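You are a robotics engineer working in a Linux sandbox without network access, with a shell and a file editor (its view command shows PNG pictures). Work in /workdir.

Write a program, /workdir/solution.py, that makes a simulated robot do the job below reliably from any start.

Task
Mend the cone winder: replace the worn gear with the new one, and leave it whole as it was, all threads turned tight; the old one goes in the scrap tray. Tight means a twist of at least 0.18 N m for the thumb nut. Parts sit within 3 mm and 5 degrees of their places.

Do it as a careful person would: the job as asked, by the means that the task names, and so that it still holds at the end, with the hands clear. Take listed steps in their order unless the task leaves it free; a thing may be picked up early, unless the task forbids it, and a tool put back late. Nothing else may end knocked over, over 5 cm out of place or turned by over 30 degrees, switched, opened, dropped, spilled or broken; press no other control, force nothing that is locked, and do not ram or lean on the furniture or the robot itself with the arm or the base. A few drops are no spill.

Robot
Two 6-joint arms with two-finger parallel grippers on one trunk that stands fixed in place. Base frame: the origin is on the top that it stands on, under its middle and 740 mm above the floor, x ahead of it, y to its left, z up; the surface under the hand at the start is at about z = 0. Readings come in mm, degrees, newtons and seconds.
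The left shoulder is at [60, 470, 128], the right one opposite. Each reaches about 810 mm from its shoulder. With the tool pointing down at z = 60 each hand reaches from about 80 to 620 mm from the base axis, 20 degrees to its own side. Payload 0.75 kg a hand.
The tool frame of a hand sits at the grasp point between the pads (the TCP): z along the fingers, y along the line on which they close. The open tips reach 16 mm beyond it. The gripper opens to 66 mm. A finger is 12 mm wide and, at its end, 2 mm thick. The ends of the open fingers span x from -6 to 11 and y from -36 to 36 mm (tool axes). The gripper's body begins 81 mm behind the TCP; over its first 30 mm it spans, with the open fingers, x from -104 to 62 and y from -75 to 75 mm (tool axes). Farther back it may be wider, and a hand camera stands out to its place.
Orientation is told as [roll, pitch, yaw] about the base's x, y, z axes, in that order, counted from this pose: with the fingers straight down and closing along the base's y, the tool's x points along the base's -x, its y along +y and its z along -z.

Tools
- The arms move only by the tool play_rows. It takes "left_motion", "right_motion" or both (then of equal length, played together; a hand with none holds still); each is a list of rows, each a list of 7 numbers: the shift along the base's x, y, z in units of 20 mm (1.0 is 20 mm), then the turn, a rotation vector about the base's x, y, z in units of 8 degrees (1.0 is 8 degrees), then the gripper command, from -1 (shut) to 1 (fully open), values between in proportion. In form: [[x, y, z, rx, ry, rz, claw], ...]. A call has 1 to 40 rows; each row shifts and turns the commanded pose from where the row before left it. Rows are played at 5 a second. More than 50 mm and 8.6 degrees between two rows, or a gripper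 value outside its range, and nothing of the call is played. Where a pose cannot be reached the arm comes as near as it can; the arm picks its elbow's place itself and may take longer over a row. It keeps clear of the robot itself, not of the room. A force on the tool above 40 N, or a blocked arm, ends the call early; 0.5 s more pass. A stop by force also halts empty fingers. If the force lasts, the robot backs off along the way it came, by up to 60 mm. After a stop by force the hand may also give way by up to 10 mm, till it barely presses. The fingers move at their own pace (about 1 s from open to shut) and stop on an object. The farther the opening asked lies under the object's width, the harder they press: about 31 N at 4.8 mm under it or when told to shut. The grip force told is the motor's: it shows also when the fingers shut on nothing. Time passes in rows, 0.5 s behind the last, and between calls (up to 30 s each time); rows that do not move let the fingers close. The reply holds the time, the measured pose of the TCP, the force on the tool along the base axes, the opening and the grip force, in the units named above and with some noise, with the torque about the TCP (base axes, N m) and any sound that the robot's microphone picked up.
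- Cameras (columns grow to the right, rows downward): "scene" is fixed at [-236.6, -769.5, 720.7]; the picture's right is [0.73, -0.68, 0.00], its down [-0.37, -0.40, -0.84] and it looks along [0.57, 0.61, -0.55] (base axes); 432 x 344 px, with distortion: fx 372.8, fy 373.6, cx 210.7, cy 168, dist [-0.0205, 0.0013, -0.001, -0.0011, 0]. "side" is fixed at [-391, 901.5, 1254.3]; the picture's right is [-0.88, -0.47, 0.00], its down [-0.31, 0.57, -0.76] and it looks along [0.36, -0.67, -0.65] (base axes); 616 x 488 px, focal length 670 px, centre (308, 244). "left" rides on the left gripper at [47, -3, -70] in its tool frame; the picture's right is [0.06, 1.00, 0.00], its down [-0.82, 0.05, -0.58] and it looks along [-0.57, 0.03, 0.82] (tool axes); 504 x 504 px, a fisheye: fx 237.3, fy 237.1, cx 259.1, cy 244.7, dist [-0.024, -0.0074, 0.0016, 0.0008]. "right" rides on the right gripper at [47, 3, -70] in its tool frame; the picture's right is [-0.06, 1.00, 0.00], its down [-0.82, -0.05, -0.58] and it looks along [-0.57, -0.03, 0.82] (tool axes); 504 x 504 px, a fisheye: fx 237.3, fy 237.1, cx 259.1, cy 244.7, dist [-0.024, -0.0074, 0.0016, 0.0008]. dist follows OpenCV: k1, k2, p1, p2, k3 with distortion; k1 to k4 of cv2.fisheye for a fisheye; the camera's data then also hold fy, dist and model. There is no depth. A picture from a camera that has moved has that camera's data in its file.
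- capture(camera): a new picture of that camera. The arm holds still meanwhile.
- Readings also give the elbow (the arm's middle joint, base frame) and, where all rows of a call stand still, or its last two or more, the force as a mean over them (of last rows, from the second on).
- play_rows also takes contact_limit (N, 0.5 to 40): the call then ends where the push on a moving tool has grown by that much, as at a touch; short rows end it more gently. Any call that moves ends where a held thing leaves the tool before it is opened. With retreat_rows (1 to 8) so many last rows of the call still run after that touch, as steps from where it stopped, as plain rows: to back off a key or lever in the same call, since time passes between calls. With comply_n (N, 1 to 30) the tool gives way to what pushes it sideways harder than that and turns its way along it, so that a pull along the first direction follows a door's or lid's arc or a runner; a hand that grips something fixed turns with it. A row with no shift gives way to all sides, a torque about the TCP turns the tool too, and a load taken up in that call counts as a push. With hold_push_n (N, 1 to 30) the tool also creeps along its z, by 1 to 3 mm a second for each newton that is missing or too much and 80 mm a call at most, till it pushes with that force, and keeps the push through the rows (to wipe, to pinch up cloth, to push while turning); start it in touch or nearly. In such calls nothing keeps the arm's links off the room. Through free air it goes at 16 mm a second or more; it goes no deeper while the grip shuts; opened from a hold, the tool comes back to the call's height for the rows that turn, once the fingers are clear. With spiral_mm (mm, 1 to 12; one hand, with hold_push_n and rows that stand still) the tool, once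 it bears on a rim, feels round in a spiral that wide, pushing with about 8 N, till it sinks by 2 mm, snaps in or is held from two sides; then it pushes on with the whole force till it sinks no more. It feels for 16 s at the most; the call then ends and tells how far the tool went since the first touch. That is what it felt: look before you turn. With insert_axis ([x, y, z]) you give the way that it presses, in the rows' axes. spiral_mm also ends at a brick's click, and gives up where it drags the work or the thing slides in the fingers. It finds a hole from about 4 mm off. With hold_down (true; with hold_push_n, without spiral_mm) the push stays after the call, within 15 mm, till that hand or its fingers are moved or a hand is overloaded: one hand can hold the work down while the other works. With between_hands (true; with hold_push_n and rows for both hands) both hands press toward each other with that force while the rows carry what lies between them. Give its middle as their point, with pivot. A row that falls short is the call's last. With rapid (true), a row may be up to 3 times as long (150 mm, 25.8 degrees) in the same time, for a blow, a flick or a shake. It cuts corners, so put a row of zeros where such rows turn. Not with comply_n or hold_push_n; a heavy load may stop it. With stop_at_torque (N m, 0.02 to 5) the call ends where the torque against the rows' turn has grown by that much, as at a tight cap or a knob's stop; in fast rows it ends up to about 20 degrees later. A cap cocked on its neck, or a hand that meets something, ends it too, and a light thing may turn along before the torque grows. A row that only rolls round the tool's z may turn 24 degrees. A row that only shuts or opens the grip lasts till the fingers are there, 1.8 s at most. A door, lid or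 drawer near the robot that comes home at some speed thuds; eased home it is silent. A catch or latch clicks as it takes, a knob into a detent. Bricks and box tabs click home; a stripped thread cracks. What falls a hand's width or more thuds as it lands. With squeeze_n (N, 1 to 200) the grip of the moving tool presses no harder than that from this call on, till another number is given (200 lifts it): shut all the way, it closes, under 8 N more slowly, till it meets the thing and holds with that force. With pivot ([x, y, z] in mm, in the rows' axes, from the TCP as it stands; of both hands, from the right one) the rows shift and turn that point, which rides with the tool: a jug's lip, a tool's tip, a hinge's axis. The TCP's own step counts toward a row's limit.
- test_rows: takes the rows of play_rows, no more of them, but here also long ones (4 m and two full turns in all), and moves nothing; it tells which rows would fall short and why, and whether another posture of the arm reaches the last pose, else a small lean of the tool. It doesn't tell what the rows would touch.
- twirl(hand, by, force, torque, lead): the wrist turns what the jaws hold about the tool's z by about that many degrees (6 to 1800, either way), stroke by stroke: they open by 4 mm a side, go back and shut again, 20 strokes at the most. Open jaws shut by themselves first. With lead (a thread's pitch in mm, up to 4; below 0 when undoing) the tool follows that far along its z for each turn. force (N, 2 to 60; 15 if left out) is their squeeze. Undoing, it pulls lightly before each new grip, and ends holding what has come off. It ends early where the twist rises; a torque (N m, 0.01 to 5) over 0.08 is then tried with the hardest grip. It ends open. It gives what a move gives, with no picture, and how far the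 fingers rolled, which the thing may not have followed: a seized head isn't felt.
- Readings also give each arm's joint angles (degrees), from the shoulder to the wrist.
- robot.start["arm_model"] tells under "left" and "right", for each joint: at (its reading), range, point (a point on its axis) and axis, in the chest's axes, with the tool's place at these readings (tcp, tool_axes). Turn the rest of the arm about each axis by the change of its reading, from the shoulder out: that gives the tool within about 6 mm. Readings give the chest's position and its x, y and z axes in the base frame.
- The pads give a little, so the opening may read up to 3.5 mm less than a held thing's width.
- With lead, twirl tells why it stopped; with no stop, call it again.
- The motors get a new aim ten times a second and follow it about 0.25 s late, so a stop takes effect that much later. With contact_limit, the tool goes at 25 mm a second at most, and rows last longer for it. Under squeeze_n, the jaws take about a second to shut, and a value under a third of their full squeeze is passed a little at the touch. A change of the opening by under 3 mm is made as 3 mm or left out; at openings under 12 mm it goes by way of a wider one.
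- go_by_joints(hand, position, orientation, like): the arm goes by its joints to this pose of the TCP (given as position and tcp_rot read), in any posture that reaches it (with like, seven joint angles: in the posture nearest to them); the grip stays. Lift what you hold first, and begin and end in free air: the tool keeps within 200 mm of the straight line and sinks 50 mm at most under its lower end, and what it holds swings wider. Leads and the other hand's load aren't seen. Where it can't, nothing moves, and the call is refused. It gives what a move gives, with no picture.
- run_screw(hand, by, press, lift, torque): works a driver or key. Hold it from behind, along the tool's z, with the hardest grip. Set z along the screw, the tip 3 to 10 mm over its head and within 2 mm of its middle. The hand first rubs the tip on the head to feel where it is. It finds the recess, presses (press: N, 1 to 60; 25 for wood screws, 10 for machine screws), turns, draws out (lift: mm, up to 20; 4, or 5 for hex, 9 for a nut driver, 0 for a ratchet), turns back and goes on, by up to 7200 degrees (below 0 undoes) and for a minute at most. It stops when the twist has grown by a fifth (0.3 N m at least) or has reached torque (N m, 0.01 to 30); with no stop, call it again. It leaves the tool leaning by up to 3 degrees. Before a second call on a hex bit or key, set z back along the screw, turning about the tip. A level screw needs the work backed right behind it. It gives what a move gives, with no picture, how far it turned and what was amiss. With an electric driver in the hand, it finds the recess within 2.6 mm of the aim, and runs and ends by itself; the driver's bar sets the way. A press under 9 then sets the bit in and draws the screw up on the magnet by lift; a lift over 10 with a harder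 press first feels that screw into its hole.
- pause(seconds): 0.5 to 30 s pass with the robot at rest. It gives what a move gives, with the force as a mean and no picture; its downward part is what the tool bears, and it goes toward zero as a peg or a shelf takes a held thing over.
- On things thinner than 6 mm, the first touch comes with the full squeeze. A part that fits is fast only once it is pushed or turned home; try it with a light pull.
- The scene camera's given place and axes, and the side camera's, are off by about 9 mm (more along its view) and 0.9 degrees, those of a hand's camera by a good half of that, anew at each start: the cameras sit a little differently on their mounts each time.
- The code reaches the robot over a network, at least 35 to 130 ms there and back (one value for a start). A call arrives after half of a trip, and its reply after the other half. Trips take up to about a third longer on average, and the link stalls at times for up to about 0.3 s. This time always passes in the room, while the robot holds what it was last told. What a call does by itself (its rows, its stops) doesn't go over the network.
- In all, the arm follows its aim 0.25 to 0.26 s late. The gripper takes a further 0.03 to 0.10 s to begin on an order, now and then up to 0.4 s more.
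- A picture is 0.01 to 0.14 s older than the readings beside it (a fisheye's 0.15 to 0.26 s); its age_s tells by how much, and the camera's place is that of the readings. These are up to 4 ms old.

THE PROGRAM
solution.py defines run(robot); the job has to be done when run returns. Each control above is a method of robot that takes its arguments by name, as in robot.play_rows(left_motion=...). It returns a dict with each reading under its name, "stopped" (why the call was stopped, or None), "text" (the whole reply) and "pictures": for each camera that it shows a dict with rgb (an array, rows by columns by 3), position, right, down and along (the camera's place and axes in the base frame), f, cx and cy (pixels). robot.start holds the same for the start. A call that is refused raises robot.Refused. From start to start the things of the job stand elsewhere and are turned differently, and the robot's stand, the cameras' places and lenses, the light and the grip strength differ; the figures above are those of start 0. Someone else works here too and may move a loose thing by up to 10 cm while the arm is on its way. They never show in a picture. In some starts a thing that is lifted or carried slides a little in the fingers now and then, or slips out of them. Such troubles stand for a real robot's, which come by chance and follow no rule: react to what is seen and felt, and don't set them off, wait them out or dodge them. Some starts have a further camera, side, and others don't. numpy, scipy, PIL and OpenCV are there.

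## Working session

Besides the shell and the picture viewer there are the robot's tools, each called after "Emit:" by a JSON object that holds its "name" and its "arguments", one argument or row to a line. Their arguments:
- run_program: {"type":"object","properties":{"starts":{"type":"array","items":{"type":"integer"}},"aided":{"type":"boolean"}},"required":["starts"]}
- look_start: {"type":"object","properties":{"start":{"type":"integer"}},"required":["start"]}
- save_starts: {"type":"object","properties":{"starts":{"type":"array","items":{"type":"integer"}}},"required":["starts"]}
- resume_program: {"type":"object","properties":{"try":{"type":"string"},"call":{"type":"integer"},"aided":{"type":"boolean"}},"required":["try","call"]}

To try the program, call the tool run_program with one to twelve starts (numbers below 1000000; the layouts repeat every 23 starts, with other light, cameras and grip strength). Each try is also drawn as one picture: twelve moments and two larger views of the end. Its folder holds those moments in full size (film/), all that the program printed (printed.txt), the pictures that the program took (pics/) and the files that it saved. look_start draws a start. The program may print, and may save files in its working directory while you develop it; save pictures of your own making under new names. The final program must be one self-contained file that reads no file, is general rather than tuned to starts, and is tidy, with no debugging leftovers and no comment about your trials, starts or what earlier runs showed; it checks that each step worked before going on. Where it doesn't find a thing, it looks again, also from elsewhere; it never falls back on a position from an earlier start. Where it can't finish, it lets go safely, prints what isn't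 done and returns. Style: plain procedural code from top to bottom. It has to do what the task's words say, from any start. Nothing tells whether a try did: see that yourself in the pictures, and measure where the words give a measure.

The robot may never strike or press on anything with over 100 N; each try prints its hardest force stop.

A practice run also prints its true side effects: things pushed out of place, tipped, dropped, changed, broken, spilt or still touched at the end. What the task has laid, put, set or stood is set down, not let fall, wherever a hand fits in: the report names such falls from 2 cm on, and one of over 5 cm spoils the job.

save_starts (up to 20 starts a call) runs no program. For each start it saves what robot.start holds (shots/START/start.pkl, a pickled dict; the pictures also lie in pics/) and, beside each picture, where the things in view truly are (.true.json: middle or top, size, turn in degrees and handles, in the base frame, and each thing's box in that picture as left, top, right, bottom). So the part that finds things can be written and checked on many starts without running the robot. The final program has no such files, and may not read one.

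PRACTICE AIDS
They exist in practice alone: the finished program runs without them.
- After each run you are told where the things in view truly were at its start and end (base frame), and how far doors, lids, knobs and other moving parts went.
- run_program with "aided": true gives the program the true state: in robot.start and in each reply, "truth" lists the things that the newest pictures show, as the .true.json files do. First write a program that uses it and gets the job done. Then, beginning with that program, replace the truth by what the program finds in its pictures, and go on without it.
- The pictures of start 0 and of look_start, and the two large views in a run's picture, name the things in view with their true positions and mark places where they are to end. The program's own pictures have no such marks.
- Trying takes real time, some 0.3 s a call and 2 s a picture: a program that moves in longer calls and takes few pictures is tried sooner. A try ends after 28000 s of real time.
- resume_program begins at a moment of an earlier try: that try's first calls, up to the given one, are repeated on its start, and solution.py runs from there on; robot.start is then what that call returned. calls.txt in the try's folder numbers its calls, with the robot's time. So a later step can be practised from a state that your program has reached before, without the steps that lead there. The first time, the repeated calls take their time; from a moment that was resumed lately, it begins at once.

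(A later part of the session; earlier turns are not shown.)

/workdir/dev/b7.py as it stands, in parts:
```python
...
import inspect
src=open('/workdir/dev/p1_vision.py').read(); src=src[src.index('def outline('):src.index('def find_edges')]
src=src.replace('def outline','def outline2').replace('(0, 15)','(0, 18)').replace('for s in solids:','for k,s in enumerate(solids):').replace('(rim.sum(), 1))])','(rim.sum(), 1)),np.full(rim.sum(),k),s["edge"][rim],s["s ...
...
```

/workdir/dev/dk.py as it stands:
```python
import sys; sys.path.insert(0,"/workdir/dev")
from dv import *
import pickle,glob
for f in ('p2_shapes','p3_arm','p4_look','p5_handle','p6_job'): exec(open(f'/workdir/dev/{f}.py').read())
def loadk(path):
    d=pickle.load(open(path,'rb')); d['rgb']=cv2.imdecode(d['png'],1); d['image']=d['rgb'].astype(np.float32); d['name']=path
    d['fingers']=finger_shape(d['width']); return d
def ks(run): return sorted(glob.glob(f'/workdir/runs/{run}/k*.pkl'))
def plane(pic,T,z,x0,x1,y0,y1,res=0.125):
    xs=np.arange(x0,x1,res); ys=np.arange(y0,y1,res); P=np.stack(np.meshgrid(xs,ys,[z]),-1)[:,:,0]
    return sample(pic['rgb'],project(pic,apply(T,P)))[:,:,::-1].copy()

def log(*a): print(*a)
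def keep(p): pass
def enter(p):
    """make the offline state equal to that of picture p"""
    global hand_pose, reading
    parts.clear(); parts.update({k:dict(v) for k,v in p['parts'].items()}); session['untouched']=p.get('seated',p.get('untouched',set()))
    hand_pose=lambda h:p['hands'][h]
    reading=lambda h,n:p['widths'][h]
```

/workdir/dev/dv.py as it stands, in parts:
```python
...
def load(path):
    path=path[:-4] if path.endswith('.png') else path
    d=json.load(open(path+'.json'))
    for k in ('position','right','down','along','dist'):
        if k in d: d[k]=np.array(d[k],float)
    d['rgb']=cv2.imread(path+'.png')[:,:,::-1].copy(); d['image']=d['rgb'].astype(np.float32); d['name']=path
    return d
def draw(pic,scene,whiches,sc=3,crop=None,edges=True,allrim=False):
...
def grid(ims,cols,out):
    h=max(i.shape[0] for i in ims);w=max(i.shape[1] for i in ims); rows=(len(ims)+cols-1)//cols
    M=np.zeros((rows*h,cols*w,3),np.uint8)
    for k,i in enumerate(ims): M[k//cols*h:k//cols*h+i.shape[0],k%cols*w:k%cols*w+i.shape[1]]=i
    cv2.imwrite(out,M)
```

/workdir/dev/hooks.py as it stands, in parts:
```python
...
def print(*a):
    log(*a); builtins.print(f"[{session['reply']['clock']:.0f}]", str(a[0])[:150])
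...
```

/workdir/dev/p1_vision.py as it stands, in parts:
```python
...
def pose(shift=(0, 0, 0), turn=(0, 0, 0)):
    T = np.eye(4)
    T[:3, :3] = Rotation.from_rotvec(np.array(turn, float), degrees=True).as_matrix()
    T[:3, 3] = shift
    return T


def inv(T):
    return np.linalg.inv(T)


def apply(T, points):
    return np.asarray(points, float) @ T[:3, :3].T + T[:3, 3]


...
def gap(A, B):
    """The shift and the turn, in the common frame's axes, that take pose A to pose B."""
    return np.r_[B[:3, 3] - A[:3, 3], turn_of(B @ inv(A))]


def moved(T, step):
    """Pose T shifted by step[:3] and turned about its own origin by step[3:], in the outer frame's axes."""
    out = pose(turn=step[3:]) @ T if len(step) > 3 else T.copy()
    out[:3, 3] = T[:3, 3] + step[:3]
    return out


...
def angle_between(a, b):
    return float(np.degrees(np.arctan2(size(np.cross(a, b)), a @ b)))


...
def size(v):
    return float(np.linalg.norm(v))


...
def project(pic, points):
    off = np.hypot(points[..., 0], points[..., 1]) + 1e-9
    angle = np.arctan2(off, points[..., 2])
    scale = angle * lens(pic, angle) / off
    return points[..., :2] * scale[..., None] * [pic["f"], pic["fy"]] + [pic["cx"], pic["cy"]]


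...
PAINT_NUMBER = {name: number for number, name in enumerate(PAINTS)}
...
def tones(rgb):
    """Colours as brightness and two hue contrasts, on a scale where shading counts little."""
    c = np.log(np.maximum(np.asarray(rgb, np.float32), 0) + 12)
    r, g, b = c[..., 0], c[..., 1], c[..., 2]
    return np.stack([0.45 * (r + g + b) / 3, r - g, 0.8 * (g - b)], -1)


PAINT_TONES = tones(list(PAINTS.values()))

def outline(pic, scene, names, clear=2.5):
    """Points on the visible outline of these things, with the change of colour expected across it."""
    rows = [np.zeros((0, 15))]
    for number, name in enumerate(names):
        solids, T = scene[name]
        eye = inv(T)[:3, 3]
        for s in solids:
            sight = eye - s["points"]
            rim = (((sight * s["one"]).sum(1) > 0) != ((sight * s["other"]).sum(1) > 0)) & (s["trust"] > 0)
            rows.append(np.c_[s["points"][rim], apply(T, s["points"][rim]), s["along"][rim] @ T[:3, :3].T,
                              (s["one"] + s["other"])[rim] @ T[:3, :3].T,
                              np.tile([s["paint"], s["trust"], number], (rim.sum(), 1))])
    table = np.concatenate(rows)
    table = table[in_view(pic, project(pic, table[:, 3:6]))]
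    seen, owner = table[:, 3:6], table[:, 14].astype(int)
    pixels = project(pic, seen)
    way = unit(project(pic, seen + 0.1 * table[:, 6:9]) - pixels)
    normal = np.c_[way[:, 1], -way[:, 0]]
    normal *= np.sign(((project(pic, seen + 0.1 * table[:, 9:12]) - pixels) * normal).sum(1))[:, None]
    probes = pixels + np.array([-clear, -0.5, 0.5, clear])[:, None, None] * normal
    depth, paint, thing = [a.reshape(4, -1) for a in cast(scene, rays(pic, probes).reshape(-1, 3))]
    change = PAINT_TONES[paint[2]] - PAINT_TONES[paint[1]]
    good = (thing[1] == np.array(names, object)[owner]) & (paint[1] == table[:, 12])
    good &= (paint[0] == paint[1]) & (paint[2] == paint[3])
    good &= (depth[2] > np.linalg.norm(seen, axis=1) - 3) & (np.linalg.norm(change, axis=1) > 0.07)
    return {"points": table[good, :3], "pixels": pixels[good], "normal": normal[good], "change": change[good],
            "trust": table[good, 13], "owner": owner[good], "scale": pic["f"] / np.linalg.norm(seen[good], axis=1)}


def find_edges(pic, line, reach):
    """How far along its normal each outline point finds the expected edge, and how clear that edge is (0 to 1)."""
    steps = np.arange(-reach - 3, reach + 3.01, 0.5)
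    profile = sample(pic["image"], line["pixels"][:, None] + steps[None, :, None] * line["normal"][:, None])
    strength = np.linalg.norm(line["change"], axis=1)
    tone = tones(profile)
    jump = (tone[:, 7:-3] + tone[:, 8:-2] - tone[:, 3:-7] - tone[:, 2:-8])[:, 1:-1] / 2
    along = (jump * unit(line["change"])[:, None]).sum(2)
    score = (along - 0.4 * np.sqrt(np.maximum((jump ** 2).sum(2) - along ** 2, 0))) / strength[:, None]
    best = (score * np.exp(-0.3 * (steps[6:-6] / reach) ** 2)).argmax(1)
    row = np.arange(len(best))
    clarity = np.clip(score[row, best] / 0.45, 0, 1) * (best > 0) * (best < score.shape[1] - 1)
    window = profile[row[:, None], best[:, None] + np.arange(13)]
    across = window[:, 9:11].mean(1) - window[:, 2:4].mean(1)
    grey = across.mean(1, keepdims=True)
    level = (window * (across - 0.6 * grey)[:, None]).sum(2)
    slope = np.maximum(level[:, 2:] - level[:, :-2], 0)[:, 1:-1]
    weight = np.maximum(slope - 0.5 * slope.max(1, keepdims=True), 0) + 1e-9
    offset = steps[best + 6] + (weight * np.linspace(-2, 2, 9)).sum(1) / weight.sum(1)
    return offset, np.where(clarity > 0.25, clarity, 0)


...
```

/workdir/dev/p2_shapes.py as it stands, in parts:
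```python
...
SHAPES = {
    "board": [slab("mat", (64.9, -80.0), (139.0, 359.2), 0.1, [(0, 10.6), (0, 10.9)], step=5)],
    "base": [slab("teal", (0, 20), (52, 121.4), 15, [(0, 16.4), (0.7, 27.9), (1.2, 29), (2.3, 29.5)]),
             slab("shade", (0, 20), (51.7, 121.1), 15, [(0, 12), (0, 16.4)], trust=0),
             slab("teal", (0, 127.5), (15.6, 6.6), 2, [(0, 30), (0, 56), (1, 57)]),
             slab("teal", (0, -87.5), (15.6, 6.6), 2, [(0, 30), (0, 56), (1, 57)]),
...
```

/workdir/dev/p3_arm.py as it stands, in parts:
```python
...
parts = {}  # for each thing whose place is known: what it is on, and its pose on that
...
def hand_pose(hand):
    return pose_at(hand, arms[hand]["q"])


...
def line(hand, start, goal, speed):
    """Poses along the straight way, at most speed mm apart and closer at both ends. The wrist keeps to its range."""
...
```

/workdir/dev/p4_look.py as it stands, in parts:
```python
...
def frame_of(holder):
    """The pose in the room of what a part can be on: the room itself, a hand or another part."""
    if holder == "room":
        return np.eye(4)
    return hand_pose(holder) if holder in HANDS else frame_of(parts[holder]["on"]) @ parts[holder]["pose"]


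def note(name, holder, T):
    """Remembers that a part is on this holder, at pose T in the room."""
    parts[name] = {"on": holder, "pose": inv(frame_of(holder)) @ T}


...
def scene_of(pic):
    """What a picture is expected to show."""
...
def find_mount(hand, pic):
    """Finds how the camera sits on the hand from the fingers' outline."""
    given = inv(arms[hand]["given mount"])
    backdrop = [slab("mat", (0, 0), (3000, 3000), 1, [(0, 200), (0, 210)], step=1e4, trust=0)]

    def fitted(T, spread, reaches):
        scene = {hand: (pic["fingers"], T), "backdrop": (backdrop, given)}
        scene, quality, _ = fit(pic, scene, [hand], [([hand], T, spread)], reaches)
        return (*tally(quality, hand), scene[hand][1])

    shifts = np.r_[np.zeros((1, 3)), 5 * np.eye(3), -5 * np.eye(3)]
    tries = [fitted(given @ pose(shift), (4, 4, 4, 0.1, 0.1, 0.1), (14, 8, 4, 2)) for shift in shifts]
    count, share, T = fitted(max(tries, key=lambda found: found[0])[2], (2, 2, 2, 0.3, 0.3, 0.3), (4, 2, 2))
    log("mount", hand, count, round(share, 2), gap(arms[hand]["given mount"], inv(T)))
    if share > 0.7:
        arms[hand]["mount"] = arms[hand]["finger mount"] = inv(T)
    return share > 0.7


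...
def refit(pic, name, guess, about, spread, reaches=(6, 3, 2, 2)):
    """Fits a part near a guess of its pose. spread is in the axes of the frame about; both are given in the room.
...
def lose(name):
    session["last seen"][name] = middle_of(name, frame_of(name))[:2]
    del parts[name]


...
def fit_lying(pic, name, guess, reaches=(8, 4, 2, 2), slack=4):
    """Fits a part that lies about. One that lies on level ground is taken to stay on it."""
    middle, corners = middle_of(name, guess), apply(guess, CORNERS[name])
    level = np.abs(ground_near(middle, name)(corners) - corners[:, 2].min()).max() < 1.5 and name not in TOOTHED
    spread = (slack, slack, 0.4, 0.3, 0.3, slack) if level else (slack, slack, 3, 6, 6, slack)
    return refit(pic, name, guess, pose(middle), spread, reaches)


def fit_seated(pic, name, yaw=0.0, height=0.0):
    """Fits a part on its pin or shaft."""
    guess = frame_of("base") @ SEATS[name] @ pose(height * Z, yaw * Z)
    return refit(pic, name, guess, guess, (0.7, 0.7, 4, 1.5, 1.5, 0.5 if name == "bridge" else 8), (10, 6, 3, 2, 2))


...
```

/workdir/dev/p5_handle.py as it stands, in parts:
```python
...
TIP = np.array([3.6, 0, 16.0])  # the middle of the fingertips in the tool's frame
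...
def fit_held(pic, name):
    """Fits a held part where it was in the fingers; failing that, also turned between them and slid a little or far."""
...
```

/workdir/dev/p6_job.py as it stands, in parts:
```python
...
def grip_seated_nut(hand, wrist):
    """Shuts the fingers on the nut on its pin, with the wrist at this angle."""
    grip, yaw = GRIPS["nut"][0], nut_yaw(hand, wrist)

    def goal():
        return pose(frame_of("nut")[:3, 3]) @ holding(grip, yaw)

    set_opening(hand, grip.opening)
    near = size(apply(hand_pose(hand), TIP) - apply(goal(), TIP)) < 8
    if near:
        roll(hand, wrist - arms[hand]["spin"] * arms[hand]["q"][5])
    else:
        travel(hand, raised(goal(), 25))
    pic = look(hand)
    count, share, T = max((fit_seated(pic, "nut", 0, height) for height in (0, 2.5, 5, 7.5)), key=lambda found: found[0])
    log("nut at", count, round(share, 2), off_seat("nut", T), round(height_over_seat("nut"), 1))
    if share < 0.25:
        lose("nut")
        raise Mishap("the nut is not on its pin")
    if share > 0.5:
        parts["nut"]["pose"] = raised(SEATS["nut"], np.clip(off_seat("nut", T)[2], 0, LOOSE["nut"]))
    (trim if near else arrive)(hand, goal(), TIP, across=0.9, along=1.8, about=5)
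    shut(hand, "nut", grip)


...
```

```bash
cd /workdir; grep "grip nut" runs/043_start124/log.txt | cut -c1-120; cat dev/crop.py; cat > dev/held.py <<'EOF'
exec(open('/workdir/dev/dk.py').read())
# usage: run name t,t,t  : crops round the fingertips, before and after the fit
run,name=sys.argv[1],sys.argv[2]; ims=[]
for t in sys.argv[3].split(','):
    k=min(ks(run),key=lambda k:abs(float(k.split('/k')[-1][:6])-float(t)))
    p=loadk(k); enter(p)
    if name not in parts: continue
    c=project(p,apply(p['tool'],TIP)); box=(c[0]-60,c[1]-60,c[0]+60,c[1]+45)
    ims.append(draw(p,scene_of(p),[],sc=3,crop=box))
    ims.append(draw(p,scene_of(p),[name],sc=3,crop=box))
    n,s,T=fit_held(p,name); print(t,n,round(s,2),gap(frame_of(name),T)); note(name,p['hand'],T)
    ims.append(draw(p,scene_of(p),[name],sc=3,crop=box))
grid(ims,3,'/workdir/v/a1.png')
EOF
python3 dev/held.py 043_start124 nut 737,743,817,867,875
```

```text
[419] grip nut 79 0.77 [ 0.1   0.04  0.09  0.01 -0.02 -0.  ] 0
[720] grip nut 84 0.8 [ 0.03 -0.02  0.11  0.01  0.01 -0.  ] 0
[729] grip nut 46 0.45 [ 0.1  -0.09 -0.16  0.    0.01 -0.  ] 0
[737] grip nut 52 0.58 [-4.18 -0.54  6.59  0.96 19.72  0.2 ] 20
[743] grip nut 54 0.58 [-0.06 -0.1   0.07  0.    0.07  0.03] 20
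[748] grip nut 40 0.42 [ 0.05 -0.02  0.1   0.   -0.03  0.01] 20
[795] grip nut 59 0.56 [ 0.05 -0.06 -0.05  0.01 -0.06  0.  ] 0
[813] grip nut 49 0.49 [ 0.05  0.04 -0.14  0.   -0.05  0.  ] 0
[817] grip nut 52 0.55 [-3.59 -0.6   5.83  1.23 19.73  0.24] 20
[823] grip nut 56 0.59 [-0.06 -0.08  0.08 -0.    0.06  0.02] 20
[829] grip nut 38 0.4 [ 0.04 -0.09  0.13  0.02  0.12  0.01] 20
[867] grip nut 60 0.59 [-0.57 -0.07 -1.   -0.06 -8.14  0.  ] 9
[875] grip nut 77 0.73 [ 1.68 -0.08 -0.53  0.28  8.32  0.02] 0
[880] grip nut 78 0.75 [-0.11  0.06 -0.04  0.01 -0.06  0.  ] 0
[893] grip nut 50 0.5 [ 0.02  0.08 -0.12  0.02 -0.03  0.  ] 0
[898] grip nut 44 0.44 [ 0.08 -0.   -0.07  0.01 -0.03 -0.  ] 0
exec(open('/workdir/dev/dk.py').read())
# run t0 t1 x,y,z half scale cols [names]: crops round a room point
run,t0,t1=sys.argv[1],float(sys.argv[2]),float(sys.argv[3]); P=np.array(eval(sys.argv[4]),float); half=int(sys.argv[5]); sc=float(sys.argv[6]); ims=[]
for k in [k for k in ks(run) if t0<=float(k.split('/k')[-1][:6])<=t1]:
    p=loadk(k); enter(p); u,v=project(p,apply(p['room'],P))
    if not (0<u<504 and 0<v<504): continue
    im=draw(p,scene_of(p),[n for n in sys.argv[8].split(',') if n in parts],sc=sc) if len(sys.argv)>8 else cv2.resize(p['rgb'][:,:,::-1],None,fx=sc,fy=sc,interpolation=cv2.INTER_CUBIC)
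    h=int(half*sc); im=np.pad(im,((h,h),(h,h),(0,0)))[int(v*sc):int(v*sc)+2*h,int(u*sc):int(u*sc)+2*h].copy()
    cv2.putText(im,k.split('/k')[-1][:6],(3,14),0,.5,(0,255,255)); ims.append(im)
grid(ims,int(sys.argv[7]),'/workdir/v/a1.png'); print(len(ims))
737 52 0.58 [  0.34   4.06  -6.68 -19.6   -2.35  -0.4 ]
743 54 0.58 [ 0.1   0.06 -0.07 -0.07 -0.01 -0.03]
817 52 0.55 [  0.44   3.5   -5.9  -19.59  -2.57  -0.49]
867 60 0.59 [-0.54  0.16  1.    2.    7.88  0.4 ]
875 77 0.73 [-0.08  1.58  0.77  8.32  0.27  0.03]
```

View /workdir/v/a1.png

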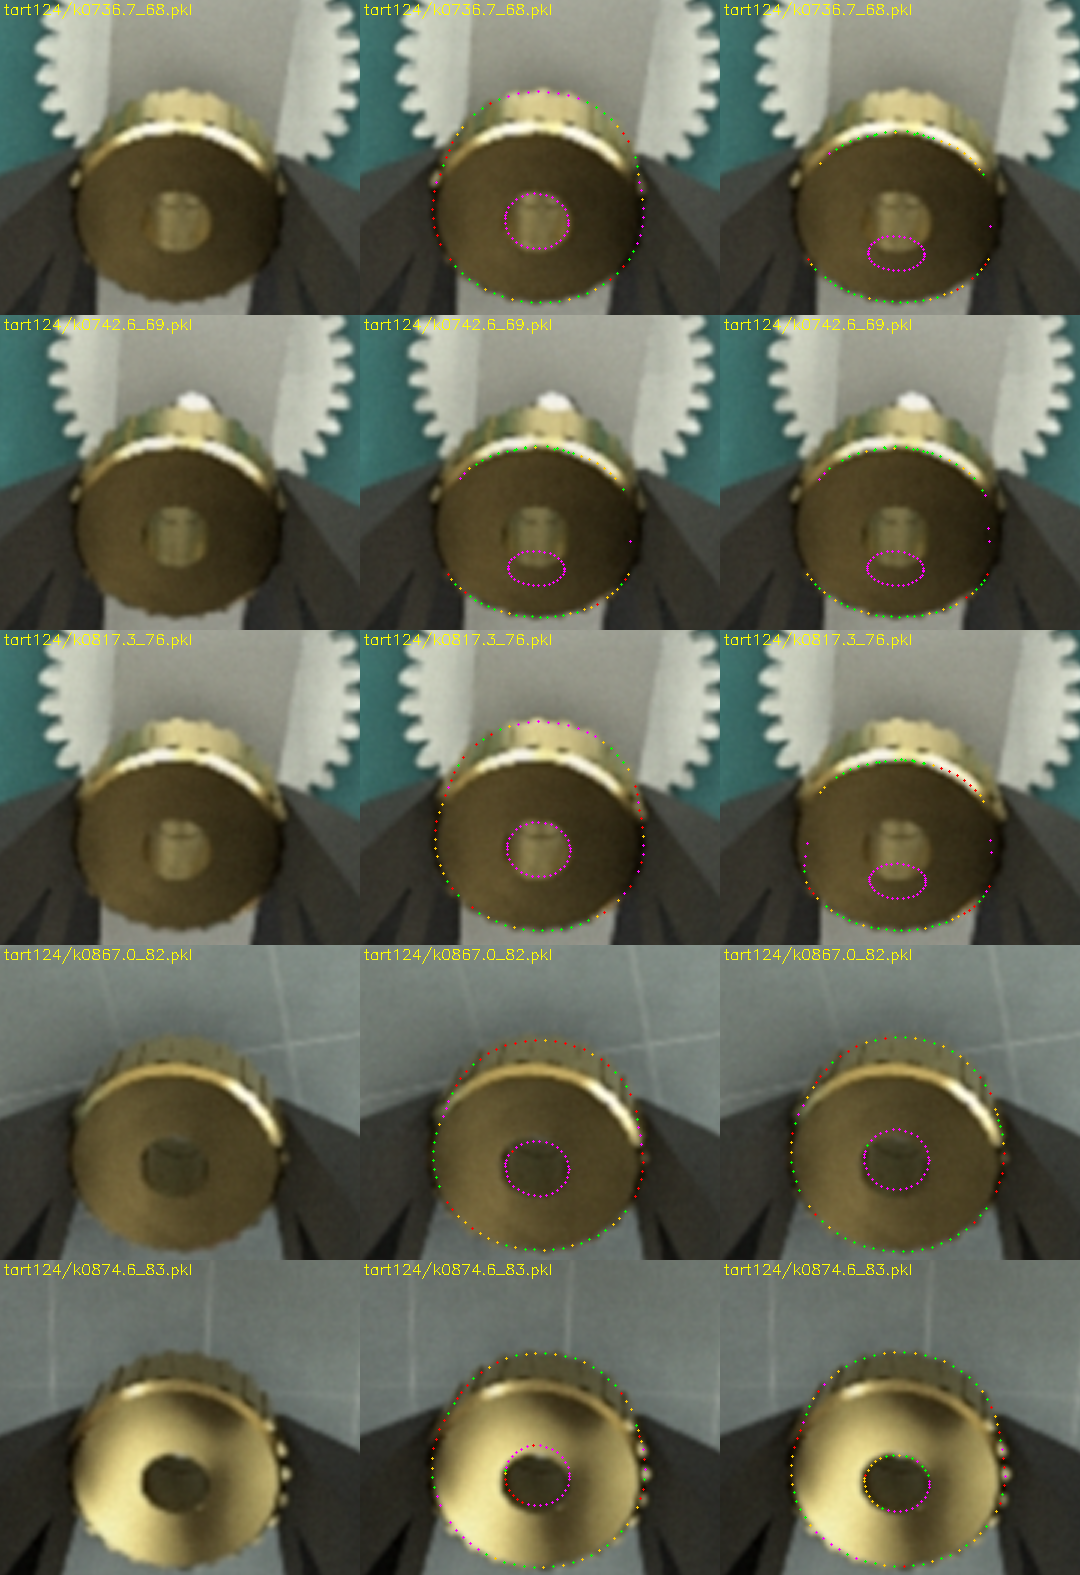

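```bash
cd /workdir; cat > /tmp/n1.py <<'EOF'
exec(open('/workdir/dev/dk.py').read())
import glob
def log(*a): pass
L=[]
for run in sorted(glob.glob('/workdir/runs/04[0-3]_*')):
    for k in ks(run.split('/')[-1]):
        d=pickle.load(open(k,'rb'))
        if 'nut' in d['parts'] and d['parts']['nut']['on']==d['hand'] and angle_between(d['parts']['nut']['pose'][:3,2],-Z)<4 and d['width']>20: L.append(k)
print(len(L))
_outline=outline
GAIN=1
def outline(pic,scene,names,clear=2.5):
    l=_outline(pic,scene,names,clear); l['change']=l['change']*GAIN; return l
full=list(SHAPES['nut'])
for k in L:
    p=loadk(k); enter(p); row=[]
    for GAIN,hole in ((1,1),(0.5,1),(0.5,0),(0.3,0)):
        SHAPES['nut']=full if hole else full[:2]
        before=frame_of('nut'); about = hand_pose(p["hand"]) @ pose(TIP - 4 * Z)
        best = refit(p, 'nut', before, about, (1.5, 0.5, 1.5, 0.7, 2, .7))
        little = [about[:3, :3] @ (x, 0, z) for x in (0, -7, 7) for z in (0, 6)]
        guesses = [about @ pose(turn=tilt * Y) @ inv(about) @ moved(before, slide) for slide in little for tilt in (0, -9, 9, -20, 20)]
        fits = [refit(p, 'nut', guess, about, (4, 0.7, 6, 5, 7, .7), (16, 10, 6, 3, 2, 2)) for guess in guesses]
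        fits=[f for f in fits if size(gap(f[2],best[2]))>4]
        f=max(fits,key=lambda f:f[1]*min(f[0],60))
        row.append(f"{best[1]:.2f}/{f[1]:.2f} d{size(gap(before,best[2])[:3]):.1f}")
    print(k[14:34],'  '.join(row),flush=True)
EOF
python3 /tmp/n1.py
```

```text
54
040_start1/k0364.4_2 0.72/0.67 d0.2  0.72/0.67 d0.2  0.84/0.94 d0.2  0.84/0.94 d0.2
040_start1/k0723.2_6 0.54/0.53 d0.1  0.54/0.53 d0.1  0.79/0.87 d0.1  0.79/0.87 d0.1
040_start1/k0741.1_6 0.65/0.53 d0.1  0.65/0.53 d0.1  0.77/0.77 d0.2  0.77/0.77 d0.2
040_start1/k0748.4_6 0.60/0.56 d0.1  0.60/0.56 d0.1  0.76/0.82 d0.1  0.76/0.82 d0.1
040_start13/k0394.2_ 0.82/0.65 d0.3  0.82/0.65 d0.3  0.84/0.84 d0.3  0.84/0.84 d0.3
040_start13/k0600.6_ 0.53/0.57 d0.1  0.53/0.57 d0.1  0.75/0.78 d0.1  0.75/0.78 d0.1
040_start13/k0619.6_ 0.59/0.60 d0.0  0.59/0.60 d0.0  0.68/0.79 d0.0  0.68/0.79 d0.0
040_start13/k0633.6_ 0.57/0.56 d0.0  0.57/0.56 d0.0  0.79/0.82 d0.0  0.79/0.82 d0.0
040_start3/k0389.9_2 0.73/0.65 d0.1  0.73/0.65 d0.1  0.78/0.84 d0.1  0.78/0.84 d0.1
040_start3/k0608.9_4 0.54/0.59 d0.2  0.54/0.59 d0.2  0.80/0.85 d0.2  0.80/0.85 d0.2
040_start3/k0627.8_4 0.54/0.54 d0.1  0.54/0.54 d0.1  0.78/0.81 d0.1  0.78/0.81 d0.1
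040_start3/k0631.9_4 0.57/0.58 d0.1  0.57/0.58 d0.1  0.77/0.84 d0.1  0.77/0.84 d0.1
040_start6/k0385.5_2 0.84/0.68 d0.3  0.84/0.68 d0.3  0.82/0.84 d0.3  0.82/0.84 d0.3
040_start6/k0591.2_4 0.62/0.62 d0.1  0.62/0.62 d0.1  0.83/0.87 d0.1  0.83/0.87 d0.1
040_start6/k0609.8_4 0.71/0.51 d0.1  0.71/0.51 d0.1  0.77/0.75 d0.1  0.77/0.75 d0.1
040_start6/k0617.0_4 0.74/0.62 d0.1  0.74/0.62 d0.1  0.81/0.87 d0.1  0.81/0.87 d0.1
040_start8/k0468.3_2 0.69/0.60 d0.2  0.69/0.60 d0.2  0.81/0.88 d0.2  0.81/0.88 d0.2
040_start8/k0668.5_5 0.59/0.56 d0.3  0.59/0.56 d0.3  0.81/0.82 d0.3  0.81/0.82 d0.3
040_start8/k0686.6_5 0.51/0.51 d0.6  0.51/0.51 d0.6  0.70/0.83 d0.6  0.70/0.83 d0.6
040_start8/k0692.4_5 0.50/0.57 d0.2  0.50/0.57 d0.2  0.74/0.89 d0.2  0.74/0.89 d0.2
040_start9/k0453.1_2 0.73/0.63 d1.5  0.73/0.63 d1.5  0.88/0.86 d1.5  0.88/0.86 d1.5
040_start9/k0686.6_5 0.65/0.59 d0.2  0.65/0.59 d0.2  0.85/0.87 d0.2  0.85/0.87 d0.2
040_start9/k0705.5_5 0.61/0.54 d0.2  0.61/0.54 d0.2  0.71/0.78 d0.2  0.71/0.78 d0.2
040_start9/k0713.1_5 0.60/0.59 d0.1  0.60/0.59 d0.1  0.77/0.86 d0.1  0.77/0.86 d0.1
040_start9/k0734.7_5 0.61/0.57 d0.7  0.61/0.57 d0.7  0.84/0.84 d0.7  0.84/0.84 d0.7
040_start9/k0749.7_5 0.65/0.58 d0.1  0.65/0.58 d0.1  0.84/0.85 d0.1  0.84/0.85 d0.1
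042_start9/k0392.4_7 0.52/0.54 d0.2  0.52/0.54 d0.2  0.59/0.61 d0.2  0.59/0.61 d0.2
042_start9/k0608.5_3 0.78/0.63 d0.2  0.78/0.63 d0.2  0.80/0.91 d0.2  0.80/0.91 d0.2
042_start9/k0617.4_3 0.50/0.50 d0.2  0.50/0.50 d0.2  0.76/0.76 d0.2  0.76/0.76 d0.2
042_start9/k0622.0_3 0.52/0.53 d0.1  0.52/0.53 d0.1  0.80/0.84 d0.1  0.80/0.84 d0.1
043_start110/k0449.2 0.82/0.52 d0.3  0.82/0.52 d0.3  0.87/0.74 d0.3  0.87/0.74 d0.3
043_start111/k0686.6 0.61/0.60 d0.1  0.61/0.60 d0.1  0.82/0.87 d0.1  0.82/0.87 d0.1
043_start111/k0745.9 0.62/0.62 d0.3  0.62/0.62 d0.3  0.84/0.90 d0.3  0.84/0.90 d0.3
043_start111/k0806.6 0.64/0.62 d0.1  0.64/0.62 d0.1  0.86/0.94 d0.1  0.86/0.94 d0.1
043_start111/k0824.9 0.52/0.58 d0.4  0.52/0.58 d0.4  0.78/0.87 d0.4  0.78/0.87 d0.4
043_start111/k0828.2 0.54/0.61 d0.2  0.54/0.61 d0.2  0.82/0.91 d0.2  0.82/0.91 d0.2
043_start113/k0395.3 0.80/0.66 d0.2  0.80/0.66 d0.2  0.91/0.85 d0.2  0.91/0.85 d0.2
043_start113/k0703.1 0.79/0.67 d0.5  0.79/0.67 d0.5  0.83/0.92 d0.6  0.83/0.92 d0.6
043_start113/k0711.8 0.50/0.58 d0.2  0.50/0.58 d0.2  0.77/0.93 d0.2  0.77/0.93 d0.2
043_start113/k0716.7 0.50/0.52 d0.1  0.50/0.52 d0.1  0.76/0.89 d0.1  0.76/0.89 d0.1
043_start114/k0768.1 0.62/0.59 d0.4  0.62/0.59 d0.4  0.83/0.90 d0.4  0.83/0.90 d0.4
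043_start114/k0786.7 0.45/0.55 d0.1  0.45/0.55 d0.1  0.67/0.84 d0.1  0.67/0.84 d0.1
043_start114/k0791.4 0.43/0.53 d0.1  0.43/0.53 d0.1  0.64/0.80 d0.1  0.64/0.80 d0.1
043_start124/k0418.9 0.77/0.64 d0.1  0.77/0.64 d0.1  0.83/0.82 d0.1  0.83/0.82 d0.1
043_start124/k0719.8 0.80/0.66 d0.1  0.80/0.66 d0.1  0.76/0.86 d0.1  0.76/0.86 d0.1
043_start124/k0729.0 0.45/0.53 d0.2  0.45/0.53 d0.2  0.68/0.80 d0.2  0.68/0.80 d0.2
043_start124/k0736.7 0.41/0.58 d0.2  0.41/0.58 d0.2  0.61/0.93 d0.2  0.61/0.93 d0.2
043_start124/k0794.9 0.56/0.59 d0.1  0.56/0.59 d0.1  0.82/0.87 d0.1  0.82/0.87 d0.1
043_start124/k0813.3 0.49/0.53 d0.2  0.49/0.53 d0.2  0.74/0.82 d0.2  0.74/0.82 d0.2
043_start124/k0817.3 0.41/0.55 d0.0  0.41/0.55 d0.0  0.61/0.85 d0.0  0.61/0.85 d0.0
043_start124/k0867.0 0.40/0.59 d0.3  0.40/0.59 d0.3  0.59/0.87 d0.2  0.59/0.87 d0.2
043_start124/k0880.1 0.75/0.55 d0.1  0.75/0.55 d0.1  0.81/0.77 d0.1  0.81/0.77 d0.1
043_start124/k0892.9 0.50/0.51 d0.1  0.50/0.51 d0.1  0.76/0.77 d0.1  0.76/0.77 d0.1
043_start124/k0897.5 0.44/0.50 d0.1  0.44/0.50 d0.1  0.66/0.75 d0.1  0.66/0.75 d0.1
```

```bash
cd /workdir; mkdir -p dev/old/ctx8 && cp dev/p*.py dev/old/ctx8/; python3 - <<'EOF'
import re
p='/workdir/dev/p1_vision.py'; s=open(p).read()
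s=s.replace('''"trust": table[good, 13], "owner": owner[good], "scale": pic["f"] / np.linalg.norm(seen[good], axis=1)}''',
'''"trust": table[good, 13], "owner": owner[good], "scale": pic["f"] / np.linalg.norm(seen[good], axis=1),
            "shiny": (paint[1:3, good] == PAINT_NUMBER["brass"]).any(0)}''')
s=s.replace('''    best = (score * np.exp(''','''    if reach <= 3:  # brass mirrors what is around it, so any edge that is this near will do
        score[line["shiny"]] = np.linalg.norm(jump[line["shiny"]], axis=2) / SHINY
    best = (score * np.exp(''')
s=s.replace("PAINT_TONES = tones(","SHINY = 0.4\nPAINT_TONES = tones(")
open(p,'w').write(s)
EOF
cat > /tmp/n1.py <<'EOF'
exec(open('/workdir/dev/dk.py').read())
import glob, dv
def log(*a): pass
L=[]
for run in sorted(glob.glob('/workdir/runs/04[0-3]_*')):
    for k in ks(run.split('/')[-1]):
        d=pickle.load(open(k,'rb'))
        if 'nut' in d['parts'] and d['parts']['nut']['on']==d['hand'] and angle_between(d['parts']['nut']['pose'][:3,2],-Z)<4 and d['width']>20: L.append(k)
print(len(L))
for k in L[::2]:
    p=loadk(k); enter(p); row=[]
    for dv.SHINY in (0.25,0.4,0.6):
        before=frame_of('nut'); about = hand_pose(p["hand"]) @ pose(TIP - 4 * Z)
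        best = refit(p, 'nut', before, about, (1.5, 0.5, 1.5, 0.7, 2, .7))
        little = [about[:3, :3] @ (x, 0, z) for x in (0, -7, 7) for z in (0, 6)]
        guesses = [about @ pose(turn=tilt * Y) @ inv(about) @ moved(before, slide) for slide in little for tilt in (0, -9, 9, -20, 20)]
        fits = [refit(p, 'nut', guess, about, (4, 0.7, 6, 5, 7, .7), (16, 10, 6, 3, 2, 2)) for guess in guesses]
        fits=[f for f in fits if size(gap(f[2],best[2]))>5]
        f=max(fits,key=lambda f:f[1]*min(f[0],60))
        row.append(f"{best[1]:.2f}/{f[1]:.2f} d{size(gap(before,best[2])[:3]):.1f} ({size(gap(f[2],best[2])):.0f})")
    print(k[14:34],'  '.join(row),flush=True)
EOF
python3 /tmp/n1.py
```

```text
54
040_start1/k0364.4_2 0.92/0.91 d0.2 (6)  0.94/0.91 d0.2 (6)  0.93/0.92 d0.2 (7)
040_start1/k0741.1_6 0.88/0.78 d0.1 (6)  0.88/0.78 d0.1 (6)  0.88/0.75 d0.1 (7)
040_start13/k0394.2_ 0.95/0.86 d0.2 (6)  0.95/0.90 d0.2 (5)  0.95/0.88 d0.2 (6)
040_start13/k0619.6_ 0.85/0.74 d0.0 (7)  0.85/0.73 d0.0 (7)  0.85/0.74 d0.0 (7)
040_start3/k0389.9_2 0.89/0.88 d0.2 (8)  0.89/0.87 d0.2 (8)  0.89/0.90 d0.2 (8)
040_start3/k0627.8_4 0.86/0.77 d0.1 (10)  0.86/0.78 d0.1 (10)  0.86/0.75 d0.1 (6)
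040_start6/k0385.5_2 0.92/0.81 d0.3 (5)  0.92/0.82 d0.3 (6)  0.92/0.81 d0.3 (6)
040_start6/k0609.8_4 0.94/0.78 d0.2 (6)  0.94/0.78 d0.2 (6)  0.93/0.77 d0.1 (6)
040_start8/k0468.3_2 0.92/0.80 d0.2 (5)  0.92/0.80 d0.2 (5)  0.92/0.80 d0.2 (5)
040_start8/k0686.6_5 0.95/0.89 d0.6 (5)  0.95/0.89 d0.6 (5)  0.96/0.89 d0.6 (5)
040_start9/k0453.1_2 0.95/0.92 d1.6 (6)  0.94/0.92 d1.6 (6)  0.94/0.91 d1.6 (6)
040_start9/k0705.5_5 0.93/0.77 d0.2 (5)  0.93/0.78 d0.2 (5)  0.93/0.78 d0.2 (5)
040_start9/k0734.7_5 0.94/0.92 d0.8 (6)  0.94/0.89 d0.8 (7)  0.94/0.91 d0.8 (7)
042_start9/k0392.4_7 0.80/0.78 d0.1 (6)  0.80/0.76 d0.1 (6)  0.78/0.77 d0.1 (6)
042_start9/k0617.4_3 0.90/0.89 d0.3 (8)  0.90/0.90 d0.3 (8)  0.89/0.88 d0.3 (8)
043_start110/k0449.2 0.83/0.81 d0.3 (7)  0.83/0.78 d0.3 (7)  0.83/0.79 d0.3 (7)
043_start111/k0745.9 0.95/0.91 d0.5 (5)  0.95/0.91 d0.5 (5)  0.95/0.92 d0.5 (5)
043_start111/k0824.9 0.92/0.97 d0.6 (8)  0.92/0.97 d0.6 (8)  0.91/0.97 d0.5 (8)
043_start113/k0395.3 0.94/0.90 d0.2 (7)  0.92/0.90 d0.2 (7)  0.91/0.87 d0.2 (7)
043_start113/k0711.8 0.87/0.87 d0.1 (6)  0.87/0.88 d0.1 (6)  0.86/0.87 d0.1 (6)
043_start114/k0768.1 0.91/0.88 d0.5 (5)  0.91/0.89 d0.5 (6)  0.91/0.90 d0.5 (6)
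043_start114/k0791.4 0.81/0.88 d0.4 (10)  0.79/0.88 d0.3 (10)  0.79/0.88 d0.3 (8)
043_start124/k0719.8 0.92/0.84 d0.1 (6)  0.92/0.83 d0.1 (6)  0.91/0.85 d0.1 (6)
043_start124/k0736.7 0.91/0.87 d0.4 (6)  0.91/0.87 d0.4 (6)  0.90/0.86 d0.4 (6)
043_start124/k0813.3 0.85/0.86 d0.5 (9)  0.85/0.87 d0.5 (9)  0.83/0.89 d0.4 (10)
043_start124/k0867.0 0.78/0.89 d0.5 (6)  0.78/0.83 d0.4 (9)  0.75/0.83 d0.4 (9)
043_start124/k0892.9 0.84/0.90 d0.5 (8)  0.83/0.90 d0.4 (8)  0.83/0.89 d0.4 (8)
```

```bash
cd /workdir; python3 - <<'EOF'
p='/workdir/dev/p1_vision.py'; s=open(p).read()
s=s.replace('''        score[line["shiny"]] = np.linalg.norm(jump[line["shiny"]], axis=2) / SHINY''','''        score = np.maximum(score, line["shiny"][:, None] * np.linalg.norm(jump, axis=2) / SHINY)''')
open(p,'w').write(s)
EOF
cat > /tmp/n2.py <<'EOF'
exec(open('/workdir/dev/dk.py').read())
import glob, dv
def log(*a): pass
held,seated,absent,lying=[],[],[],[]
for run in sorted(glob.glob('/workdir/runs/04[0-3]_*')):
    if run.endswith('112'): continue
    for k in ks(run.split('/')[-1]):
        d=pickle.load(open(k,'rb')); n=d['parts'].get('nut'); H=d['hands'][d['hand']][:3,3]
        if not n: continue
        if n['on']==d['hand'] and angle_between(n['pose'][:3,2],-Z)<4 and d['width']>20: held.append(k)
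        near=size(H[:2])<25 and H[2]<135
        if n['on']=='base' and near and 'head' in d['parts'] and d['parts']['head']['on']=='room' and d['width']>30: seated.append(k)
        if n['on']=='room' and size(H[:2])<40 and H[2]<135 and d['parts'].get('bridge',{}).get('on')=='base': absent.append(k)
        if n['on']=='room' and size(H[:2]-n['pose'][:2,3])<50 and d['width']>30: lying.append(k)
print(len(held),len(seated),len(absent),len(lying))
P={k:loadk(k) for k in held+seated[::3]+absent+lying}
def q(a): return np.percentile(a,[0,10,50,90,100]).round(2)
for dv.SHINY in (1e9,1.5,1.0,0.7):
    print('SHINY',dv.SHINY); r=[]
    for k in held:
        p=P[k]; enter(p); r.append(refit(p,'nut',frame_of('nut'),hand_pose(p["hand"]) @ pose(TIP - 4 * Z),(1.5, 0.5, 1.5, 0.7, 2, .7))[1])
    print(' held',q(r))
    for tag,L in (('seated',seated[::3]),('absent',absent)):
        r=[]
        for k in L:
            p=P[k]; enter(p); r.append(max((fit_seated(p, "nut", 0, height) for height in (0, 2.5, 5, 7.5)), key=lambda found: found[0])[1])
        print(' '+tag,q(r))
    r=[];r2=[]
    for k in lying:
        p=P[k]; enter(p); T=frame_of('nut'); r.append(fit_lying(p,'nut',T)[1]); r2.append(max(fit_lying(p,'nut',moved(T,np.array(s)))[1] for s in ((0,14,0),(14,0,0),(-35,0,0),(0,-35,0))))
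    print(' lying',q(r),'beside',q(r2),flush=True)
EOF
python3 /tmp/n2.py
```

```text
54 168 31 56
SHINY 1000000000.0
 held [0.4  0.45 0.59 0.79 0.84]
 seated [0.47 0.55 0.73 0.84 0.91]
 absent [0.   0.05 0.12 0.17 0.19]
 lying [0.49 0.68 0.82 0.94 1.  ] beside [0.01 0.02 0.04 0.16 0.3 ]
SHINY 1.5
 held [0.52 0.69 0.84 0.92 0.94]
 seated [0.65 0.79 0.91 0.97 0.99]
 absent [0.06 0.06 0.13 0.17 0.22]
 lying [0.49 0.73 0.86 0.97 1.  ] beside [0.02 0.04 0.08 0.21 0.36]
SHINY 1.0
 held [0.63 0.8  0.88 0.95 0.98]
 seated [0.76 0.83 0.93 0.98 1.  ]
 absent [0.06 0.09 0.15 0.2  0.26]
 lying [0.49 0.72 0.86 0.97 1.  ] beside [0.03 0.07 0.09 0.23 0.36]
SHINY 0.7
 held [0.74 0.83 0.91 0.96 0.99]
 seated [0.78 0.86 0.94 0.98 1.  ]
 absent [0.09 0.12 0.18 0.21 0.26]
 lying [0.49 0.71 0.86 0.96 1.  ] beside [0.08 0.09 0.12 0.27 0.34]
```

```bash
cd /workdir; python3 - <<'EOF'
p='/workdir/dev/p1_vision.py'; s=open(p).read()
s=s.replace('''line["shiny"][:, None] * np.linalg.norm(jump, axis=2) / SHINY)''','''1.25 * line["shiny"][:, None] * np.linalg.norm(jump, axis=2))''').replace("SHINY = 0.4\n","")
open(p,'w').write(s)
p='/workdir/dev/p6_job.py'; s=open(p).read()
s=s.replace('''    if share < 0.25:
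        lose("nut")''','''    if share < 0.4:
        lose("nut")''').replace('''    if share > 0.5:
        parts["nut"]''','''    if share > 0.65:
        parts["nut"]''')
open(p,'w').write(s)
p='/workdir/dev/p4_look.py'; s=open(p).read()
s=s.replace('''    shifts = np.r_[np.zeros((1, 3)), 5 * np.eye(3), -5 * np.eye(3)]
    tries = [fitted(given @ pose(shift), (4, 4, 4, 0.1, 0.1, 0.1), (14, 8, 4, 2)) for shift in shifts]
''','''    shifts = [(x, y, z) for x in (-6, 0, 6) for y in (-6, 0, 6) for z in range(-24, 25, 8)]
    tries = [fitted(pose(shift) @ given, (5, 5, 5, 0.1, 0.1, 0.1), (14, 8, 4, 2)) for shift in shifts]
''')
open(p,'w').write(s)
EOF
cat > /tmp/n3.py <<'EOF'
exec(open('/workdir/dev/dk.py').read())
import glob, dv
def log(*a): pass
name=sys.argv[1]; held=[]
for run in sorted(glob.glob('/workdir/runs/04[0-3]_*')):
    if run.endswith('112'): continue
    for k in ks(run.split('/')[-1]):
        d=pickle.load(open(k,'rb')); n=d['parts'].get(name)
        if n and n['on']==d['hand'] and angle_between(n['pose'][:3,2],-Z)<4 and d['width']>18: held.append(k)
for k in held[::5]:
    p=loadk(k); enter(p); h=p['hand']; note(name,h,fit_held(p,name)[2]); true=parts[name]['pose']; row=[]
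    for dx,dz,tilt in ((0,2,0),(0,4,0),(0,7,0),(3,0,0),(-3,0,0),(0,0,8),(0,0,-8),(0,2,18),(0,2,-18)):
        A=pose(TIP-4*Z); parts[name]['pose']=A@pose((-dx,0,-dz),-tilt*Y)@inv(A)@true
        n,s,T=fit_held(p,name); g=gap(true,inv(hand_pose(h))@T); row.append(f"{s:.2f}:{size(g[:3]):.1f},{size(g[3:]):.0f}")
    print(k[14:34],'  '.join(row),flush=True)
EOF
python3 /tmp/n3.py nut
```

```text
040_start1/k0364.4_2 0.95:1.2,0  0.96:0.3,1  0.97:0.1,1  0.98:0.6,0  0.96:0.4,1  0.79:1.1,8  0.80:1.4,8  0.95:0.9,1  0.97:0.2,1
040_start13/k0600.6_ 0.97:1.1,0  0.97:1.0,2  0.96:1.2,2  0.97:1.2,2  0.97:1.1,2  0.74:1.3,8  0.84:1.4,8  0.97:1.0,2  0.98:0.5,1
040_start3/k0627.8_4 0.85:1.1,0  0.88:0.6,1  0.87:0.8,1  0.87:0.8,1  0.89:0.2,1  0.85:0.4,1  0.74:1.3,8  0.86:0.3,2  0.88:0.9,1
040_start6/k0617.0_4 0.88:1.2,0  0.94:0.3,0  0.94:0.1,0  0.94:0.4,1  0.95:0.7,1  0.94:0.5,1  0.79:1.3,8  0.94:0.2,1  0.94:0.8,1
040_start9/k0453.1_2 0.95:1.3,0  0.94:1.4,1  0.97:2.2,2  0.95:1.5,1  0.95:1.4,1  0.72:1.2,8  0.76:1.4,8  0.98:1.7,3  0.96:1.0,0
040_start9/k0749.7_5 0.94:0.9,0  0.95:0.4,1  0.95:0.6,0  0.96:0.3,1  0.98:0.5,1  0.72:1.3,8  0.80:1.5,8  0.94:0.4,1  0.95:0.1,1
043_start110/k0449.2 0.85:1.2,0  0.85:0.1,0  0.86:0.5,0  0.85:0.2,0  0.85:0.1,0  0.86:0.5,0  0.78:1.3,8  0.86:2.0,3  0.83:0.3,1
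043_start111/k0828.2 0.90:1.4,0  0.92:2.3,8  0.92:2.1,8  0.89:2.6,9  0.91:2.4,8  0.71:0.9,8  0.87:1.4,8  0.88:0.8,3  0.92:2.3,8
043_start114/k0768.1 0.89:1.2,0  0.90:0.9,1  0.89:1.1,1  0.89:1.1,1  0.89:0.9,1  0.71:1.1,8  0.75:1.0,8  0.87:0.2,1  0.87:1.8,6
043_start124/k0729.0 0.91:1.3,0  0.93:0.4,1  0.95:0.8,1  0.92:1.2,1  0.94:0.5,1  0.90:0.4,2  0.85:1.5,8  0.70:2.5,18  0.93:0.7,1
043_start124/k0867.0 0.81:1.7,0  0.88:2.5,1  0.88:2.8,1  0.87:2.9,2  0.87:2.6,1  0.71:1.0,8  0.89:1.9,1  0.83:2.5,2  0.88:2.1,2
```

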